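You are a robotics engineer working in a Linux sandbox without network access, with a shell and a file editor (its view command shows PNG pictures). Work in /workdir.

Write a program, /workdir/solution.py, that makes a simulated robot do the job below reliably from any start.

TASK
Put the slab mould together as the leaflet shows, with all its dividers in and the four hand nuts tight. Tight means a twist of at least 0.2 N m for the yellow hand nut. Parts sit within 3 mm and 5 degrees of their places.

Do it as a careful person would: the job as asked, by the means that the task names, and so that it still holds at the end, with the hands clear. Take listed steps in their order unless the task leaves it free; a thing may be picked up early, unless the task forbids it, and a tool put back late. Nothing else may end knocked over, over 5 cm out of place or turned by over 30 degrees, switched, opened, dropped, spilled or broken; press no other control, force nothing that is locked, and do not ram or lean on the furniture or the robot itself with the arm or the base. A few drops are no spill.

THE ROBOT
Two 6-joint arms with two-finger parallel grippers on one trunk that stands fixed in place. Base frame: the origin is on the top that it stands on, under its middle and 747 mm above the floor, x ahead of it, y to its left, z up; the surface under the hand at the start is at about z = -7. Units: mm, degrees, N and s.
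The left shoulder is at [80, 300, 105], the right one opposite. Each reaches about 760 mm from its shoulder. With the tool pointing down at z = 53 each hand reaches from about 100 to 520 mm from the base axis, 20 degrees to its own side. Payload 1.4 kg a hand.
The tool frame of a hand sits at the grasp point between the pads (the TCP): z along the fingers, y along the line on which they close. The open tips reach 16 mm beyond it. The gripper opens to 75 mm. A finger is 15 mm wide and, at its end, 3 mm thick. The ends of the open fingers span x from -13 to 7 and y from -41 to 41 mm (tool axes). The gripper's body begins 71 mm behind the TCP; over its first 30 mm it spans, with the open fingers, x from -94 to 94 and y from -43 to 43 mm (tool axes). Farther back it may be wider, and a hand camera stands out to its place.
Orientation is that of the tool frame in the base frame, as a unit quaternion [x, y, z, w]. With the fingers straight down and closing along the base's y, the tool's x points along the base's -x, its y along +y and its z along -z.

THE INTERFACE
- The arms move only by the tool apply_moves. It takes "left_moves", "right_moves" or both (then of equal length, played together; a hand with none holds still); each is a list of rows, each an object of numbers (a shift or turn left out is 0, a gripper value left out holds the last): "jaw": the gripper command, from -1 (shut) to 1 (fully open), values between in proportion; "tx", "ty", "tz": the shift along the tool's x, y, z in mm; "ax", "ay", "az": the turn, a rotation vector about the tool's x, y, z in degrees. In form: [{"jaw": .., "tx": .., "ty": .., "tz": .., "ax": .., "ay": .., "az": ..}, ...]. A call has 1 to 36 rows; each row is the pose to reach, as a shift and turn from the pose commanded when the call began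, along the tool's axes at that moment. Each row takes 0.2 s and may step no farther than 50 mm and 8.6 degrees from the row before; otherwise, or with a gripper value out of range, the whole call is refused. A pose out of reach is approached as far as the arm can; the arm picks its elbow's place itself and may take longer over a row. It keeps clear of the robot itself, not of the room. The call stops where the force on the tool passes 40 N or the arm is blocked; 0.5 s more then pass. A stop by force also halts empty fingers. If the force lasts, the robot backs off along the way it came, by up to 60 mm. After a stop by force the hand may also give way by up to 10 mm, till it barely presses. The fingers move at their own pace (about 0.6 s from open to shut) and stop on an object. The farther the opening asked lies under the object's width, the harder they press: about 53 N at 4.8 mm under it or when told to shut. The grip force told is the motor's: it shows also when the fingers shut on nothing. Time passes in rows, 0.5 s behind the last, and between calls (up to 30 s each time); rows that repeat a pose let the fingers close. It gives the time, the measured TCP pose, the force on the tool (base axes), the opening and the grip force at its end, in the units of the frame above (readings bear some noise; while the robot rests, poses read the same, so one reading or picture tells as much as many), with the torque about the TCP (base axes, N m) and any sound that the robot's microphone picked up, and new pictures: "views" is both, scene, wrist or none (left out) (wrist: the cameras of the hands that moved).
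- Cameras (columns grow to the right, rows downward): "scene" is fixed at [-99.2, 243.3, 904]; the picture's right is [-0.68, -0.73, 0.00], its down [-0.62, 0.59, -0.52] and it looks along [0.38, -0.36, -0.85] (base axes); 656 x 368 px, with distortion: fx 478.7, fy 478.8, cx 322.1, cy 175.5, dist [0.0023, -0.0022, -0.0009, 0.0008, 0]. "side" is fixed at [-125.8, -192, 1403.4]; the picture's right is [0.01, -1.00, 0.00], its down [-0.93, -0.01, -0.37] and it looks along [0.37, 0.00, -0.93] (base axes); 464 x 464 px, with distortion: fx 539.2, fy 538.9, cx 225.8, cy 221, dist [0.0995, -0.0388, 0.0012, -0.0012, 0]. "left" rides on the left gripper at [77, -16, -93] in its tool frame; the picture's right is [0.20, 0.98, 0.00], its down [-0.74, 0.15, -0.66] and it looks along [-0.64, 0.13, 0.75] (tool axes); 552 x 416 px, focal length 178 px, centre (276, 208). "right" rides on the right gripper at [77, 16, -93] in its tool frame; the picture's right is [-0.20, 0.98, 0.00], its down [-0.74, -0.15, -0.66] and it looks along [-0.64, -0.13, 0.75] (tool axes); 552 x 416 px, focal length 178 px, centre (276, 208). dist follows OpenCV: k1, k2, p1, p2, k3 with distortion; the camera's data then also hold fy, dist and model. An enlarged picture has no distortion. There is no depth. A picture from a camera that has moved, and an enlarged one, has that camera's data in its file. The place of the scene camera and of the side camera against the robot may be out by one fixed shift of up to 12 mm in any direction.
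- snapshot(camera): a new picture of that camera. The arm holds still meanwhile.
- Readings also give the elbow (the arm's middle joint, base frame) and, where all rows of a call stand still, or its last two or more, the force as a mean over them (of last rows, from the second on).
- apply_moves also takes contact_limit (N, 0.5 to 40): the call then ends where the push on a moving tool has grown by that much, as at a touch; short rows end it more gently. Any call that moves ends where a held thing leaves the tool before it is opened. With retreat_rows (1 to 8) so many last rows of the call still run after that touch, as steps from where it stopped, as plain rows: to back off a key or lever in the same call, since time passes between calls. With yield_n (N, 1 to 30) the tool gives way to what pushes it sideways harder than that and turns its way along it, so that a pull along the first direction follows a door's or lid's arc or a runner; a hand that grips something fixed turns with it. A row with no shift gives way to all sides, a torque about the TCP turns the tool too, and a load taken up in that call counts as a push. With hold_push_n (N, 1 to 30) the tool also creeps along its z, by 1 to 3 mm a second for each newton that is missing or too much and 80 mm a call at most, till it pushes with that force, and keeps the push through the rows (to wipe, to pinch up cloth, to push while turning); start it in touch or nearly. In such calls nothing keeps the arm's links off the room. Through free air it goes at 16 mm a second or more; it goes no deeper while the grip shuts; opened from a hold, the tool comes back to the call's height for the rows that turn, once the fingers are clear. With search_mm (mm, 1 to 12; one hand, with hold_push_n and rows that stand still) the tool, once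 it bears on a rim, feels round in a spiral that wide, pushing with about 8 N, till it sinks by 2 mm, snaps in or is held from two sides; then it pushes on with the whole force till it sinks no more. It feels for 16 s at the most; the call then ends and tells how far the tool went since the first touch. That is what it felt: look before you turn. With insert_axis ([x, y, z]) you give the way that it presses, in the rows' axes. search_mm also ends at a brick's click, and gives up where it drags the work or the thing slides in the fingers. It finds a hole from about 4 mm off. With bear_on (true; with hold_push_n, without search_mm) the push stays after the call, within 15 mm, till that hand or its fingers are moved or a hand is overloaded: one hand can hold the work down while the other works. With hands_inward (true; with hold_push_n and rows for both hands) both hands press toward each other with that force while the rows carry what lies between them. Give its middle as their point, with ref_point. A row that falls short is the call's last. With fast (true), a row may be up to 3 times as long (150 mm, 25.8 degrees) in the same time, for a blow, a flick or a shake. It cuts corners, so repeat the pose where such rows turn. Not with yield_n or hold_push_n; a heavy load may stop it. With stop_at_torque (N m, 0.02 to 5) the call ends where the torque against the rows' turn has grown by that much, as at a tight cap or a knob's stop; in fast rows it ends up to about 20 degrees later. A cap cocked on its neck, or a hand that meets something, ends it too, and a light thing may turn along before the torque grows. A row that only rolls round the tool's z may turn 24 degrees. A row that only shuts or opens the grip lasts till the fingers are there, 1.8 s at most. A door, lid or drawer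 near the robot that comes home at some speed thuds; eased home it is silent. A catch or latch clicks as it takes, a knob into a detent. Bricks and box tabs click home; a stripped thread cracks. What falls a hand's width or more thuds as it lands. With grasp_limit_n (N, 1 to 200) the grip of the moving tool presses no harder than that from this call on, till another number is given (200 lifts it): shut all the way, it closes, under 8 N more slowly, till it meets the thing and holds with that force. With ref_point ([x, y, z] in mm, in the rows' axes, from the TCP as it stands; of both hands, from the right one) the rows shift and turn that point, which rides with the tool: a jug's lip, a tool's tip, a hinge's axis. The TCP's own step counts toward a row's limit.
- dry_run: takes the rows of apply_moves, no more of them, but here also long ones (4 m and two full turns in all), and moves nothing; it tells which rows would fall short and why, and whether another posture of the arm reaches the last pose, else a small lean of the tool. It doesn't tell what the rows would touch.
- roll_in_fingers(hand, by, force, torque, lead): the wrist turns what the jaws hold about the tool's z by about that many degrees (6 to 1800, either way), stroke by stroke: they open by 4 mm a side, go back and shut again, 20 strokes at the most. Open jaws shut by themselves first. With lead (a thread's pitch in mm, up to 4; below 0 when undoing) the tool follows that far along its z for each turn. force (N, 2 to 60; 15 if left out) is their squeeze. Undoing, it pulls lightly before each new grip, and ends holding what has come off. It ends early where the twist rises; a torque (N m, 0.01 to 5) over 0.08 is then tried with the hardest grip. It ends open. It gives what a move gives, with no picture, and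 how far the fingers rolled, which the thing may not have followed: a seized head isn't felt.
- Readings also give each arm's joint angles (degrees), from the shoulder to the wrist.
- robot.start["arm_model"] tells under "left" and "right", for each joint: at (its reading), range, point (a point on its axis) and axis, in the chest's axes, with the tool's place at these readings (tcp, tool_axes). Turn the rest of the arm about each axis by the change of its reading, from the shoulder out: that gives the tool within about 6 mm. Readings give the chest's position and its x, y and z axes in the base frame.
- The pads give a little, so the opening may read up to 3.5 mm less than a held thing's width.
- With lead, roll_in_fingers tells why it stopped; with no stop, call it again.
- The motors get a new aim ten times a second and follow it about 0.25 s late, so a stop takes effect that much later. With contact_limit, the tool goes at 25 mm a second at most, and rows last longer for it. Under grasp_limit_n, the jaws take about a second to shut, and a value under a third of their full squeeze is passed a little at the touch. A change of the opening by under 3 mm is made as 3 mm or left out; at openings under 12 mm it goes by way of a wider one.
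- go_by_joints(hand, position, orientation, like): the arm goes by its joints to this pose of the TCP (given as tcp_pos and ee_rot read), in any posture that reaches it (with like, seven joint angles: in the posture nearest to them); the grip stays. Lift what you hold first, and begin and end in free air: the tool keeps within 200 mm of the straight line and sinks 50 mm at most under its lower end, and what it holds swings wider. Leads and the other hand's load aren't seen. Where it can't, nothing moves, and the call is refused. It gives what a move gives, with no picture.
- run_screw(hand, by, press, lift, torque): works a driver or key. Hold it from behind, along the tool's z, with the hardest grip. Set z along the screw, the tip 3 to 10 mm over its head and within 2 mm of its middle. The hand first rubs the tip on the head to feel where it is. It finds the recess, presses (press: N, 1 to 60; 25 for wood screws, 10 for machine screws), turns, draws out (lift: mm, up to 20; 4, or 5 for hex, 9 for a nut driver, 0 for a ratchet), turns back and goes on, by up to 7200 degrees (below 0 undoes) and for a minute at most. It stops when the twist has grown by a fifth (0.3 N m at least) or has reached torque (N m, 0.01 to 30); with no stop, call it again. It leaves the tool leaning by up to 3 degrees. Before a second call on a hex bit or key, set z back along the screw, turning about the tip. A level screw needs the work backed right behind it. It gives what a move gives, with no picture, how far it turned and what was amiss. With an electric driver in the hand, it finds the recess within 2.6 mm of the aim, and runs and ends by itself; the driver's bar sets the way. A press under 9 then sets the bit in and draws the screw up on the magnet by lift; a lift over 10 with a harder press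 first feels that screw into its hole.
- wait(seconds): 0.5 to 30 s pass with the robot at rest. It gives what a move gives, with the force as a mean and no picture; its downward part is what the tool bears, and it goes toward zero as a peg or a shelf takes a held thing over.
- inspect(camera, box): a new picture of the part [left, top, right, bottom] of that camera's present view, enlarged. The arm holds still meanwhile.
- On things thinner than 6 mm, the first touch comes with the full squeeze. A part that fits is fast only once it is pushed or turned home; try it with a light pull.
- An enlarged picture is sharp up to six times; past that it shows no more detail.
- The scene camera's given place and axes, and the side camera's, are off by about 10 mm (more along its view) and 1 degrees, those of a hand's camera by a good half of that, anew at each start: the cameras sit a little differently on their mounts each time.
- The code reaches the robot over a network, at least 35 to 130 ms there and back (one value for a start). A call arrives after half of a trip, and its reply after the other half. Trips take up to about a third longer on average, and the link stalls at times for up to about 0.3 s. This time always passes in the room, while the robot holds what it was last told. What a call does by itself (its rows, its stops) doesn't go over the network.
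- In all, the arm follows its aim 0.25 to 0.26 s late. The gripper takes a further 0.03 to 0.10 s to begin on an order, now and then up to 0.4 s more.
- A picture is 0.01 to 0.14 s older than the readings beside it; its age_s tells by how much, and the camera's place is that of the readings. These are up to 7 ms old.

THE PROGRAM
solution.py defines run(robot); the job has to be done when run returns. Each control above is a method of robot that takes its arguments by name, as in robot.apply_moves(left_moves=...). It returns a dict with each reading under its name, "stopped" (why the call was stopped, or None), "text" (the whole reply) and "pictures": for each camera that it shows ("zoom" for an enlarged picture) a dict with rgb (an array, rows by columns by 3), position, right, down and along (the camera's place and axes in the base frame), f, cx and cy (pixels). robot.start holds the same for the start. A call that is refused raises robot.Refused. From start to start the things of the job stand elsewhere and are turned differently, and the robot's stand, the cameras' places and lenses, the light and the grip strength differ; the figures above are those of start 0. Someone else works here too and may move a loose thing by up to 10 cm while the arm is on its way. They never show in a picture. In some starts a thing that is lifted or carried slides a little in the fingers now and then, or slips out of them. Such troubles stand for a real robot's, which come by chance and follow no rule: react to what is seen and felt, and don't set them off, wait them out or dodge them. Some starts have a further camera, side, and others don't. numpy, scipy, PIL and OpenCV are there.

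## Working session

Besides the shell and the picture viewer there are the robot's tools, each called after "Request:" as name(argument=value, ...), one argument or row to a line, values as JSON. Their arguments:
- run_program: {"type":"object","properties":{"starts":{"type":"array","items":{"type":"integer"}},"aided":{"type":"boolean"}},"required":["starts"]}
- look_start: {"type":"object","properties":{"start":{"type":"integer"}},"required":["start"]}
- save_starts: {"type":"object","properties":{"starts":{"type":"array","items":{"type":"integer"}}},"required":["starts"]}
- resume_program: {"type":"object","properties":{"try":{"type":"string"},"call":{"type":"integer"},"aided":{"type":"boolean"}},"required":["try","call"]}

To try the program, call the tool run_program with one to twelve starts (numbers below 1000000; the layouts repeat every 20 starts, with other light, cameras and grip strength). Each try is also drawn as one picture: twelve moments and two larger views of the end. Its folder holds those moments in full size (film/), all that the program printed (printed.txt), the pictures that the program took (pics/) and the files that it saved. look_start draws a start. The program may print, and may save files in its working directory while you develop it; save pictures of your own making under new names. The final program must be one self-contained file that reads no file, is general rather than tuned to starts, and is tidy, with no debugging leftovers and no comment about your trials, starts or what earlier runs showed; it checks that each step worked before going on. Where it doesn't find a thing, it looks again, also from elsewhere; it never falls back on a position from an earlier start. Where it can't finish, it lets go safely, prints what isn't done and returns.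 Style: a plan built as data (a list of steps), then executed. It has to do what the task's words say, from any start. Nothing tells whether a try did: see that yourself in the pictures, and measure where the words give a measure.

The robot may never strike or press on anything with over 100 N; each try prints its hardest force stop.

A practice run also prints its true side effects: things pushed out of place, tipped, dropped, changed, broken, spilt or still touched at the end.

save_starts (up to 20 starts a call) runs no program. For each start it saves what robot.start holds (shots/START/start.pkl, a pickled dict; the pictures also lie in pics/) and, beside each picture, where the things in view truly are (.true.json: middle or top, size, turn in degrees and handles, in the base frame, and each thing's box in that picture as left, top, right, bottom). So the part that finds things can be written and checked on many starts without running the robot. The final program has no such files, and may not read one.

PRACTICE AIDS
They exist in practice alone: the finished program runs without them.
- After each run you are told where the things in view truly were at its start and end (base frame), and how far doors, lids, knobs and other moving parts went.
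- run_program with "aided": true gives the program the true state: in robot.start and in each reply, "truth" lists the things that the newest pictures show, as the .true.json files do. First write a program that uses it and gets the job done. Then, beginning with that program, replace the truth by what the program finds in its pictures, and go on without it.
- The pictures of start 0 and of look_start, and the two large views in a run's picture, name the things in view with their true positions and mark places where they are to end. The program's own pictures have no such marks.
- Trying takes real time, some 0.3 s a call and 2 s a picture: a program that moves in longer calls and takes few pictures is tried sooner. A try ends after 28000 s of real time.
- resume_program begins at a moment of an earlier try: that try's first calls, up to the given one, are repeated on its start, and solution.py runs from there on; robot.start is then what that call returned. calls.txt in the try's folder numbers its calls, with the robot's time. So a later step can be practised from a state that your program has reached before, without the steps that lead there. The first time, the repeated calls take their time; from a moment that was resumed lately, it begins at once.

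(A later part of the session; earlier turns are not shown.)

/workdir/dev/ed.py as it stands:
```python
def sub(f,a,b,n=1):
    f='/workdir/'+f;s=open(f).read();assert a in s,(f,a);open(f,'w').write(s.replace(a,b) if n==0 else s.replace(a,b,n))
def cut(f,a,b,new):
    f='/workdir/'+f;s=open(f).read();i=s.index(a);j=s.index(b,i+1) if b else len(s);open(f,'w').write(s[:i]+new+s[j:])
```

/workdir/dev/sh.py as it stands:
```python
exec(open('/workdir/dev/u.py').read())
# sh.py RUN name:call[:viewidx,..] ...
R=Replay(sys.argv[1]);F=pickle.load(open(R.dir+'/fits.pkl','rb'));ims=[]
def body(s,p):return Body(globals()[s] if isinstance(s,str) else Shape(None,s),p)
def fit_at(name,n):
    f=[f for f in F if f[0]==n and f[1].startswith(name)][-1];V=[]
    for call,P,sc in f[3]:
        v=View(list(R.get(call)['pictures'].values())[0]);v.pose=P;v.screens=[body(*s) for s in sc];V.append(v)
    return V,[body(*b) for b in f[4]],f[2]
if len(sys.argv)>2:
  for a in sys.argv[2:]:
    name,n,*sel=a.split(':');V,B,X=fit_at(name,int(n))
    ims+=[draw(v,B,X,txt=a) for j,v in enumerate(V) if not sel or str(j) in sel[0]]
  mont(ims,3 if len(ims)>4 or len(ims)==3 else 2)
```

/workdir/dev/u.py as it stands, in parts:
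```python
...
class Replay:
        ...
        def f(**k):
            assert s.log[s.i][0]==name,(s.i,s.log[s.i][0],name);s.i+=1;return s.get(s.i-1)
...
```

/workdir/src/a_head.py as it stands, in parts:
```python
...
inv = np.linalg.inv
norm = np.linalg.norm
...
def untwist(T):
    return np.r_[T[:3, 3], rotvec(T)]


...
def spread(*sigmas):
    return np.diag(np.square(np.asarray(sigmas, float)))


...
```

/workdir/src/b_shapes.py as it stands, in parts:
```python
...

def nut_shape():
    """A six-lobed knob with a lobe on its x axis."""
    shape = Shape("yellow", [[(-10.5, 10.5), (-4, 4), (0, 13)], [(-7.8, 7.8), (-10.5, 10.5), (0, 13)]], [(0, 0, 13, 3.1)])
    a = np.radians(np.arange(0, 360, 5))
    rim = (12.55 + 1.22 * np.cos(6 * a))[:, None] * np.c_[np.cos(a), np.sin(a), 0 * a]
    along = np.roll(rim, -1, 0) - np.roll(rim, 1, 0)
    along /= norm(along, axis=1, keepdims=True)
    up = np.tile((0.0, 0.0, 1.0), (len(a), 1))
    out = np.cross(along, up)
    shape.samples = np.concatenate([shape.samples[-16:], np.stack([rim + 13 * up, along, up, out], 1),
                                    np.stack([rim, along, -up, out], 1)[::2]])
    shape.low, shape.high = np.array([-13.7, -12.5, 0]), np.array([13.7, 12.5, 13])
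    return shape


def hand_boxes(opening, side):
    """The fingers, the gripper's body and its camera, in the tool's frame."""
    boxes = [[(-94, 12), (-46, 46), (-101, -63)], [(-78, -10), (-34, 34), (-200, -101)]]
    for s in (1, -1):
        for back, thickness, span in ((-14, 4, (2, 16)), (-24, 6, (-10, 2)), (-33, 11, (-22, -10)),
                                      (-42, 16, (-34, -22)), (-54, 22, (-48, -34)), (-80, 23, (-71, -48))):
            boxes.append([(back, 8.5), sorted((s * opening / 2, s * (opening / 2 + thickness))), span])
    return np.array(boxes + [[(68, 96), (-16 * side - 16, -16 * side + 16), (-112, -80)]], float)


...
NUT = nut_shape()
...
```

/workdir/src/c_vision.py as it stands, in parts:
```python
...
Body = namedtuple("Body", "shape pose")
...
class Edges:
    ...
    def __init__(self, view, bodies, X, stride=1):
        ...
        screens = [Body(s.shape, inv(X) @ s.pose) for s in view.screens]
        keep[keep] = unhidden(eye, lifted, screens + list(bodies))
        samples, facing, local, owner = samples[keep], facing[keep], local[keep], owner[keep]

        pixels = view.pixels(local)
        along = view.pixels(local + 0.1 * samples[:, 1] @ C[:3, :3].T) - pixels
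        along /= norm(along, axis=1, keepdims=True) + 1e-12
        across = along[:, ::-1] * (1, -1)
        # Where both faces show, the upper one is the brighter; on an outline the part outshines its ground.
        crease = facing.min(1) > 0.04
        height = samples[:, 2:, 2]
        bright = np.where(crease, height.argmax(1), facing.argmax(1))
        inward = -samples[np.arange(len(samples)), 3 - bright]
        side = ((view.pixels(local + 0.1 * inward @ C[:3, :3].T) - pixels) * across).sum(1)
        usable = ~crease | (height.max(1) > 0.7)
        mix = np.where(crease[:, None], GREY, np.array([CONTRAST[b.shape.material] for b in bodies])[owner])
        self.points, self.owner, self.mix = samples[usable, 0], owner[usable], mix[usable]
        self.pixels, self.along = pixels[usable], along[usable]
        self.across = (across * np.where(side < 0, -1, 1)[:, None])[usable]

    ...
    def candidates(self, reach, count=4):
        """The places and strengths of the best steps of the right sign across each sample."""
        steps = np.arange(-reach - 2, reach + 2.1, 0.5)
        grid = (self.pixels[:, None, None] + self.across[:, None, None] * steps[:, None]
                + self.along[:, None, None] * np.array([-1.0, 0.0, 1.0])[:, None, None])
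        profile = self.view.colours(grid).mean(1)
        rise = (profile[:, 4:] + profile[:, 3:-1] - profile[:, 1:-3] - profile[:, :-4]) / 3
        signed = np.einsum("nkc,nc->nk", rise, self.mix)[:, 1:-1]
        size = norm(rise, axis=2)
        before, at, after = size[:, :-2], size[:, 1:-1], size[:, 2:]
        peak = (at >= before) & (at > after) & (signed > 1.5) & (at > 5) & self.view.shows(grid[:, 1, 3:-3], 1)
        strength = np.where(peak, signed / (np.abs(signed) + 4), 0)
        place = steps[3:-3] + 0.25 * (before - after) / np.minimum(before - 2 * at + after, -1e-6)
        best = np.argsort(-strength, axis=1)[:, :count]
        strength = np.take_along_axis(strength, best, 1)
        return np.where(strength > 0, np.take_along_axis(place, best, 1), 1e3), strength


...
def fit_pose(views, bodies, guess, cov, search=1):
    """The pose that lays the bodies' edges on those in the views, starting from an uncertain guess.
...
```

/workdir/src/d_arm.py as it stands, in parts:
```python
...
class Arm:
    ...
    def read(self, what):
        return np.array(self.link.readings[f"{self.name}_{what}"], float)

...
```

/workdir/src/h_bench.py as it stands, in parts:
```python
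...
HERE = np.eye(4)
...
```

Request:
resume_program(
  try="014_start14",
  call=792,
)

```text
start 14: the program ran to its end; ended at 1022 s after 137 calls; force stops 0; side effects: none; picture: runs/015_start14/film.png
truly, at the start (base frame, mm): long mould wall middle [382.0, -276.0, 24.0], turned 15.0 degrees; short mould wall middle [361.0, -194.0, 24.0], turned 15.0 degrees; long mould wall middle [432.0, -219.0, 24.0], turned -165.0 degrees; short mould wall middle [350.0, -154.0, 24.0], turned 15.0 degrees; long divider middle [321.0, 445.0, 20.0], turned 7.0 degrees; long divider middle [325.0, 413.0, 20.0], turned 7.0 degrees; short divider middle [328.0, 381.0, 20.0], turned 7.0 degrees; short divider middle [332.0, 350.0, 20.0], turned 7.0 degrees; short divider middle [336.0, 318.0, 20.0], turned 7.0 degrees; short divider middle [339.0, 286.0, 20.0], turned 7.0 degrees; clamp bar middle [462.0, -438.0, -2.0], turned 179.0 degrees; clamp bar middle [462.0, -353.0, -2.0], turned -3.0 degrees; yellow hand nut middle [328.0, 531.0, -1.0], turned 177.0 degrees; yellow hand nut middle [164.0, 345.0, -1.0], turned -91.0 degrees; yellow hand nut middle [125.0, 492.0, -1.0], turned 13.0 degrees; yellow hand nut middle [502.0, 368.0, -1.0], turned -167.0 degrees
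truly, at the end (base frame, mm): long mould wall middle [392.0, 75.0, 28.0], turned 95.0 degrees; short mould wall middle [315.0, -48.0, 28.0], turned 5.0 degrees; long mould wall middle [220.0, 60.0, 28.0], turned -85.0 degrees; short mould wall middle [295.0, 183.0, 28.0], turned -175.0 degrees; long divider middle [279.0, 65.0, 32.0], turned -85.0 degrees; long divider middle [332.0, 70.0, 32.0], turned -85.0 degrees; short divider middle [307.0, 46.0, 32.0], turned 5.0 degrees; short divider middle [300.0, 133.0, 32.0], turned 5.0 degrees; short divider middle [312.0, 2.0, 32.0], turned 5.0 degrees; short divider middle [303.0, 90.0, 32.0], turned 5.0 degrees; clamp bar middle [392.0, 76.0, 58.0], turned -85.0 degrees; clamp bar middle [219.0, 61.0, 58.0], turned 95.0 degrees; yellow hand nut middle [328.0, 531.0, -1.0], turned 177.0 degrees; yellow hand nut middle [164.0, 345.0, -1.0], turned -91.0 degrees; yellow hand nut middle [207.0, 198.0, 71.0], turned -32.0 degrees; yellow hand nut middle [502.0, 368.0, -1.0], turned -167.0 degrees
real s 505 cpu 5 calls 137
```

```bash
cd /workdir; grep -v "mould\| back \| shut " runs/015_start14/notes.txt | cut -c1-220
```

```text
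1 hop hand nut left [ 0.    0.   18.42  3.67 -6.35 59.92] 0 [199.11 183.33  72.  ]
5 part sup 0.86 n 174 sd [0.17 0.36 0.46 0.39 0.38 0.52] [ 0.11 -0.12  3.22  0.5  -0.28  0.35]
8 gripped 24.1 [-0.15 -0.85  0.32  0.1  -0.13  0.25]
9 ok [-180 -175 -170 -165 -160 -155 -150 -145 -140 -135 -130 -125 -120 -115 -110 -105 -100  -95  -90  -85  -80  -75   55   60   65   70   75   80   85   90   95  100  105
  110  115  120  125  130  135  140  145  150  155  160  165  170  175] [   8.55   12.93   17.33   21.73   26.16   30.61   35.09   39.59   44.13   48.71   53.32   57.98   62.69   67.44   72.25   77.11   82.03   87.     9
  107.5  -107.94 -102.73  -97.57  -92.47  -87.43  -82.45  -77.53  -72.67  -67.86  -63.1   -58.4   -53.73  -49.12  -44.54  -40.    -35.49  -31.01  -26.56  -22.13  -17.72
  -13.33   -8.94   -4.57   -0.2     4.17]
18 held sup 0.67 n 114 sd [0.19 0.35 0.36 0.47 0.36 0.28] [-1.27  0.17  2.62  0.08 -1.71 -0.  ]
28 held sup 0.69 n 118 sd [0.18 0.32 0.34 0.45 0.36 0.28] [-1.28  0.15  2.6   0.08 -1.62 -0.01]
28 lined [-0.17 -0.34 13.19] yaw 0.25 ax [0.01 0.16] F [ 0.  -1.1  0.2] M [-0.02 -0.03 -0.03] 24.1
30 lined [0.57 1.11 9.87] yaw 0.07 ax [ 0.19 -0.14] F [0.5 0.2 0.2] M [0.01 0.03 0.03] 24.1
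31 down [ 0.41 -0.78  6.57] yaw 0.19 ax [-0.41  0.31] F [0.3 0.3 3. ] M [0.09 0.16 0.01] 24.1
39 held sup 0.73 n 126 sd [0.18 0.32 0.35 0.47 0.36 0.28] [-1.05  0.18  2.79  0.01 -3.74  0.02]
39 down [ 0.25 -0.26  6.47] yaw 0.11 ax [-1.46 -1.53] F [0.3 0.3 3. ] M [0.09 0.16 0.01] 24.1
40 turn [1.14 0.27 6.18] yaw -29.02 ax [-0.43  0.3 ] F [-3.6  1.2  0.9] M [-0.08 -0.29  0.08] 24.1
41 turn [ 0.58 -0.36  5.87] yaw -59.43 ax [-0.51  0.45] F [0.9 2.  5.9] M [-0.07  0.11  0.09] 24.1
42 turn [ 0.56 -0.44  6.13] yaw -89.13 ax [-0.26  0.29] F [-0.2  2.1  2.4] M [-0.11 -0.04  0.07] 24.1
43 turn [ 0.89 -0.4   5.8 ] yaw -119.08 ax [-0.35  0.37] F [0.2 1.2 3.1] M [-0.01 -0.05  0.08] 24.1
44 turn [ 0.28 -0.83  5.69] yaw -149.21 ax [-0.33  0.34] F [0.9 0.1 3.2] M [-0.08  0.01  0.06] 24.1
45 turn [ 0.26 -0.93  5.6 ] yaw -179.4 ax [-0.26  0.37] F [-0.7 -1.1  4.4] M [ 0.02 -0.05  0.1 ] 24.1
53 held sup 0.51 n 90 sd [0.27 0.62 0.76 0.92 0.59 0.29] [-2.32  0.26  4.69  0.02 -6.55 -0.04]
53 turned [-0.87 -2.04  3.74] yaw -179.44 ax [1.04 3.15] F [-0.7 -1.1  4.4] M [ 0.02 -0.05  0.1 ] 24.1
55 pull [-0.7  -0.66  4.25] yaw -179.83 ax [0.22 0.03] F [ 0.2  0.  -5.5] M [-0.03 -0.04  0.03] 24.1
60 nut sup 0.85 n 171 sd [0.14 0.24 0.29 0.41 0.52 0.55] [ 0.01 -0.5   6.41  1.47 -0.53  0.09]
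62 stroke [0.87 1.13 0.71] yaw -179.6 ax [-0.31 -0.2 ] F [ 0.3 -1.   1.3] M [ 0.   -0.07  0.04] 24.8
66 stroke [0.87 0.78 0.52] yaw -179.22 ax [-0.05 -0.3 ] F [-0.5  1.7  0.2] M [-0.01 -0.07  0.07] 25.2
70 stroke [0.85 0.49 0.39] yaw -179.42 ax [ 0.05 -0.04] F [ 1.6 -1.6 -0.4] M [ 0.07 -0.02  0.07] 25.2
74 nut sup 0.82 n 164 sd [0.15 0.24 0.3  0.42 0.54 0.56] [-0.   -0.43  4.88  1.55 -0.55  1.41]
76 stroke [0.45 0.64 1.49] yaw -179.67 ax [-0.26 -0.08] F [3.  0.1 0.3] M [0.01 0.1  0.08] 24.8
80 stroke [0.72 0.77 0.79] yaw -179.12 ax [ 0.09 -0.13] F [ 3.  -1.6  0.6] M [0.06 0.   0.06] 25.2
84 stroke [1.06 1.09 1.1 ] yaw -179.12 ax [ 0.   -0.17] F [-1.5  0.6 -0.2] M [-0.05 -0.16  0.05] 24.8
88 nut sup 0.76 n 154 sd [0.14 0.25 0.31 0.43 0.54 0.58] [ 0.02 -0.36  3.16  1.39 -0.53  2.29]
90 stroke [ 0.29 -0.24  1.78] yaw -179.4 ax [-0.08  0.  ] F [2.1 0.  1.7] M [0.08 0.16 0.05] 24.8
94 stroke [0.74 0.61 1.29] yaw -179.02 ax [ 0.31 -0.13] F [-0.5  0.8  0.3] M [-0.04 -0.11  0.05] 24.8
98 stroke [0.09 0.64 0.7 ] yaw -179.19 ax [-0.09 -0.21] F [ 1.  -0.7  0. ] M [ 0.01 -0.02  0.07] 24.8
102 nut sup 0.82 n 165 sd [0.15 0.24 0.31 0.44 0.54 0.57] [ 0.02 -0.48  1.95  1.47 -0.58  2.47]
104 stroke [0.54 0.57 0.52] yaw -179.32 ax [ 0.08 -0.35] F [ 1.1 -1.2 -0.1] M [ 0.03 -0.06  0.1 ] 24.8
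108 stroke [1.07 1.04 1.18] yaw -178.62 ax [-0.07  0.01] F [-1.1  2.9  0.9] M [-0.07  0.04  0.07] 24.8
112 # 994.0 ['stopped in row 3 (left hand): the torque grew by the amount asked; the commanded pose is now the measured one']
112 stroke [0.39 0.92 1.61] yaw -11.69 ax [ 0.14 -0.35] F [ 2.7 -2.7  1.3] M [ 0.   -0.01  0.  ] 24.8
113 rest [0.13 0.52 1.61] yaw -11.86 ax [ 0.14 -0.35] F [ 0.6 -0.3  0.2] M [-0.02  0.03  0.01] 24.8
116 nut sup 0.84 n 170 sd [0.15 0.24 0.3  0.44 0.54 0.56] [-0.02 -0.45  0.95  1.55 -0.66 -8.76]
118 firm [0.13 0.66 0.54] yaw -68.33 ax [-0.15  0.14] F [-1.   0.5  1. ] M [-0.19 -0.06  0.1 ] 24.1
120 tight -70.8 [0.15 0.69 0.48] yaw -69.12 ax [-0.02 -0.01] F [1.2 1.  1.1] M [0.02 0.02 0.12] 24.1
122 tight -72.8 [0.17 0.59 0.52] yaw -70.82 ax [-0.02  0.12] F [ 0.9 -0.4 -0.2] M [0.29 0.07 0.15] 24.1
124 tight -74.8 [0.17 0.74 0.46] yaw -72.12 ax [-0.09  0.18] F [-0.5  0.2  2. ] M [ 0.18 -0.02  0.17] 24.1
126 tight -76.8 [0.13 0.88 0.53] yaw -74.32 ax [0.05 0.15] F [-0.1  0.1  0. ] M [-0.05 -0.05  0.18] 24.1
128 tight -78.8 [0.15 0.79 0.59] yaw -76.52 ax [0.11 0.2 ] F [-0.1  1.2  0.7] M [0.   0.07 0.2 ] 24.1
130 tight -80.8 [0.18 0.73 0.44] yaw -78.32 ax [0.11 0.18] F [-0.3  0.6  0.4] M [0.08 0.01 0.2 ] 24.1
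132 tight -82.8 [0.17 0.7  0.41] yaw -80.22 ax [-0.03  0.17] F [0.6 0.6 1.2] M [0.02 0.   0.21] 24.1
134 tight -84.8 [0.23 0.74 0.47] yaw -82.12 ax [-0.04  0.15] F [-0.5  0.7  0.7] M [0.01 0.03 0.23] 24.1
```

```bash
cd /workdir
cat > dev/t.py <<'EOF'
import re,sys,glob,numpy as np
for d in sorted(glob.glob('/workdir/runs/014*')):
    print(d[-7:],end=' ');first=False
    for l in open(d+'/notes.txt'):
        w=l.split();v=[np.array(x.split(),float) for x in re.findall(r'\[(.*?)\]',l)] if w[1] in('hop','part','gripped','held') else 0
        if w[1]=='hop':n=w[2][0]+w[3][0]+w[4][0]
        if w[1]=='part':p=v[-1]
        if w[1]=='gripped':g=v[-1];first=True
        if w[1]=='held' and first:first=False;print(f"{n} seen {p[2]:.1f} true {p[2]-(v[-1][2]-g[2]):.1f} |",end=' ')
    print()
EOF
python3 dev/t.py; python3 dev/sh.py 015_start14 part:5:1 held:28:123 held:53:1 nut:116:1
```

```text
_start0 lwr seen 1.1 true 0.6 | lwl seen 0.8 true 0.6 | swr seen -0.1 true -1.0 | swr seen 1.4 true 0.2 | ldl seen -0.9 true 0.8 | ldl seen -2.1 true 1.4 | sdr seen -1.2 true 0.3 | sdr seen -1.8 true -0.0 | sdr seen -1.6 true 0.9 | sdl seen -1.7 true -1.0 | cbr seen 1.2 true 0.4 | cbr seen 2.5 true 1.6 | 
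start14 lwr seen 0.2 true 0.1 | lwr seen 0.8 true 0.5 | swr seen -0.6 true -0.1 | swl seen 0.2 true 0.5 | ldl seen -0.4 true -0.5 | ldl seen 0.2 true 0.6 | sdl seen -0.3 true -0.2 | sdl seen -0.1 true 0.1 | sdl seen -0.6 true 0.4 | sdl seen -0.6 true 0.4 | cbr seen -0.3 true -2.2 | cbr seen 0.6 true -0.6 | 
start18 lwl seen 1.2 true 0.9 | lwl seen 2.2 true 1.2 | swl seen -0.1 true 0.8 | swl seen 0.5 true 0.7 | ldl seen -1.0 true 1.3 | ldl seen -1.3 true 1.7 | sdl seen -0.7 true -0.2 | sdl seen -1.1 true -0.2 | sdl seen -1.3 true 0.6 | sdl seen -1.5 true -0.4 | cbl seen 0.9 true 1.8 | cbr seen 1.1 true -0.8 | 
_start4 
```

View /workdir/tmp/a.png

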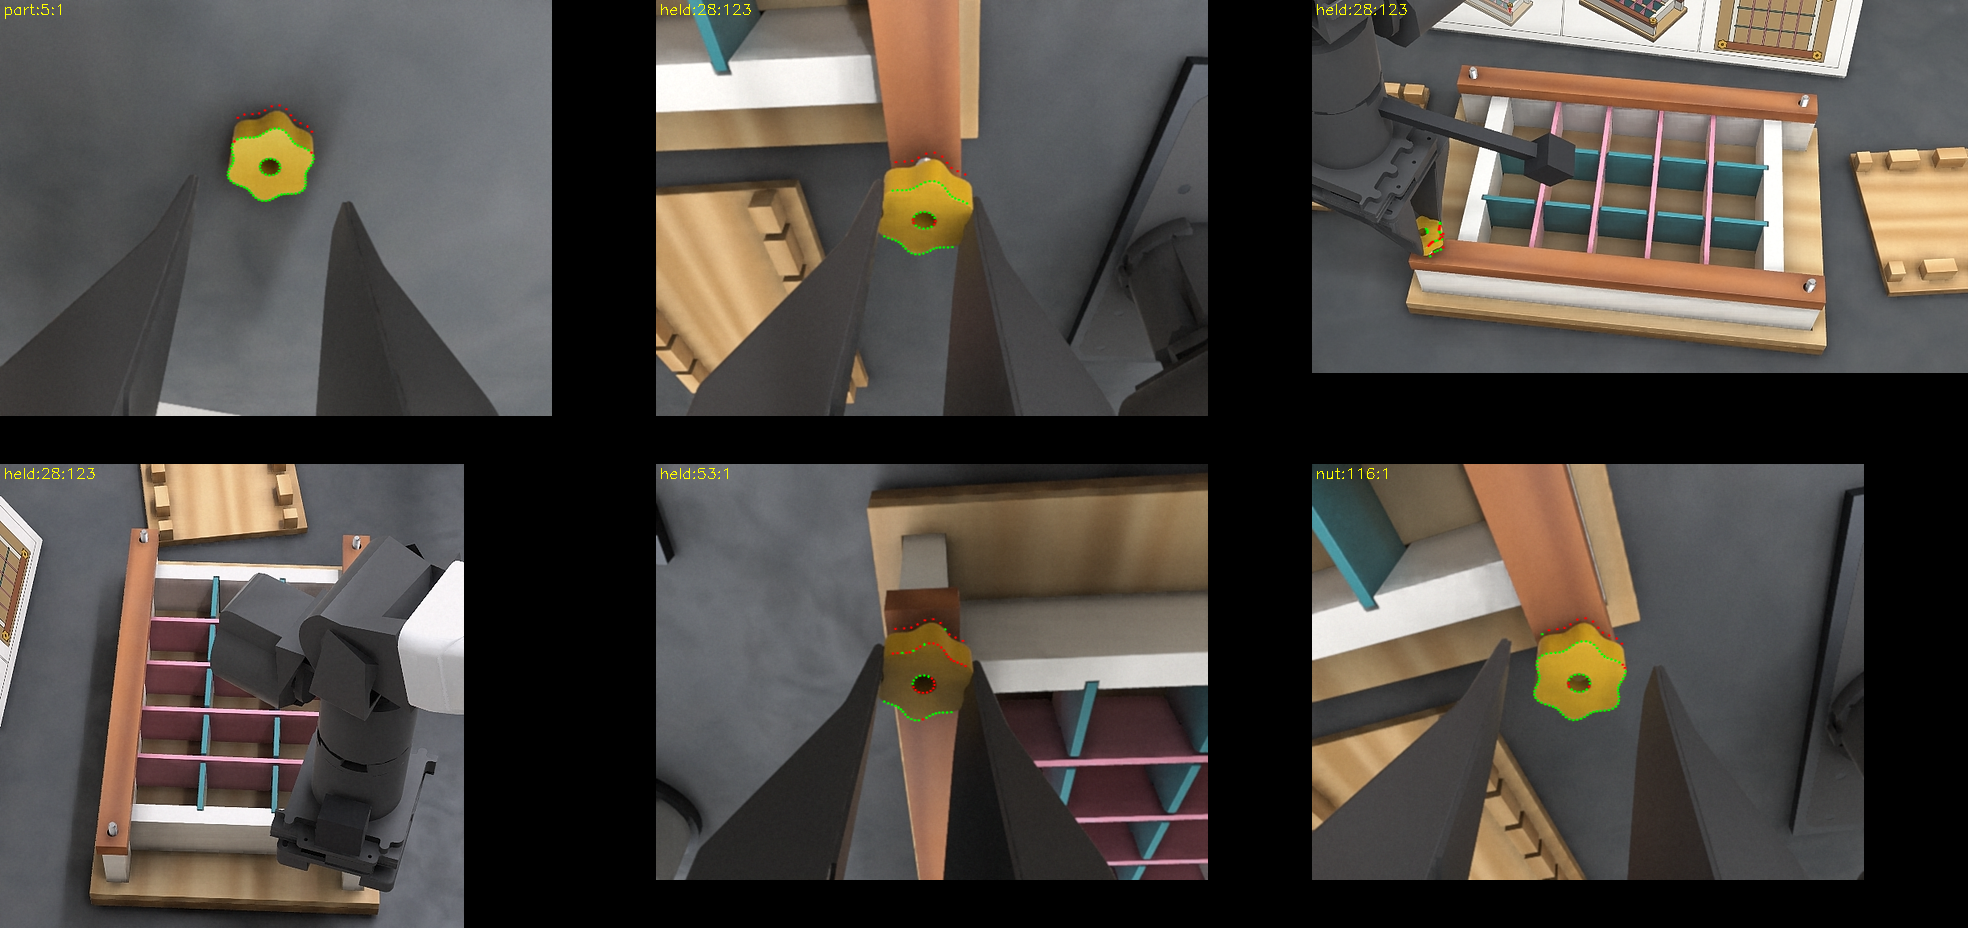

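```bash
cd /workdir && python3 - <<'EOF'
exec(open('/workdir/dev/ed.py').read())
sub('src/b_shapes.py','np.stack([rim, along, -up, out], 1)[::2]','np.stack([rim + 2 * up, along, -up, out], 1)[::2]')
sub('src/c_vision.py','''        self.pixels, self.along =''','''        self.either_way = (crease & np.array([b.shape is NUT for b in bodies])[owner])[usable]
        self.pixels, self.along =''')
sub('src/c_vision.py','''        size = norm(rise, axis=2)
''','''        signed[self.either_way] = np.abs(signed[self.either_way])
        size = norm(rise, axis=2)
''')
sub('src/c_vision.py','# Where both faces show, the upper one is the brighter; on an outline the part outshines its ground.','''# On an outline the part outshines its ground. Where both faces show, the upper one is the brighter,
        # except on a nut, which is small enough to lie in the hand's shadow.''')
EOF
cat > dev/t.py <<'EOF'
import sys;sys.argv=['','015_start14']
exec(open('/workdir/dev/sh.py').read())
src=open('src/b_shapes.py').read();src=src[src.index('def nut_shape'):src.index('def hand_boxes')]
G=[fit_at(*a) for a in (('part',5),('held',28),('held',53),('nut',60),('nut',116))]
for lo,r,h in ((2,12.55,3.1),(3,12.55,3.1),(2.5,12.55,3.1),(2.5,12.55,2.8),(3,12.65,2.8),(3,12.65,2.6),(3.5,12.65,2.8)):
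    exec(src.replace('rim + 2 * up',f'rim + {lo} * up').replace('12.55',str(r)).replace('13, 3.1',f'13, {h}'));NUT=nut_shape()
    F=[fit_pose(V[1:2],[Body(NUT,HERE)],X,spread(3,3,3,.5,2,3)) for V,B,X in G]
    print(lo,r,h,[(round(f.support,2),*untwist(inv(g[2])@f.pose)[[2,4]].round(1).tolist()) for f,g in zip(F,G)])
EOF
python3 dev/t.py
```

```text
2 12.55 3.1 [(0.85, 0.0, 0.0), (0.84, -1.8, 0.5), (0.81, 0.1, 0.1), (0.84, 0.5, -0.0), (0.88, 0.7, 0.0)]
3 12.55 3.1 [(0.97, -0.2, -0.0), (0.91, -0.1, -0.3), (0.74, 1.9, 1.3), (0.95, 0.7, 0.1), (0.96, 0.6, 0.2)]
2.5 12.55 3.1 [(0.87, -0.3, -0.1), (0.89, -0.9, -0.9), (0.74, 1.0, 0.7), (0.91, 0.4, -0.1), (0.93, 0.3, -0.1)]
2.5 12.55 2.8 [(0.71, -0.3, -0.1), (0.71, -0.7, 1.3), (0.66, 0.8, 0.6), (0.79, 0.3, -0.1), (0.81, 0.3, -0.0)]
3 12.65 2.8 [(0.81, -1.0, 0.0), (0.75, -0.8, -0.3), (0.65, 1.0, 1.3), (0.82, -0.1, 0.2), (0.82, -0.2, 0.2)]
3 12.65 2.6 [(0.81, -1.1, 0.1), (0.75, -0.8, -0.3), (0.59, 1.0, 1.3), (0.82, -0.1, 0.2), (0.83, -0.2, 0.2)]
3.5 12.65 2.8 [(0.81, -0.5, 0.3), (0.77, 0.0, 0.3), (0.59, 1.8, 1.7), (0.82, 0.3, 0.3), (0.82, 0.2, 0.5)]
```

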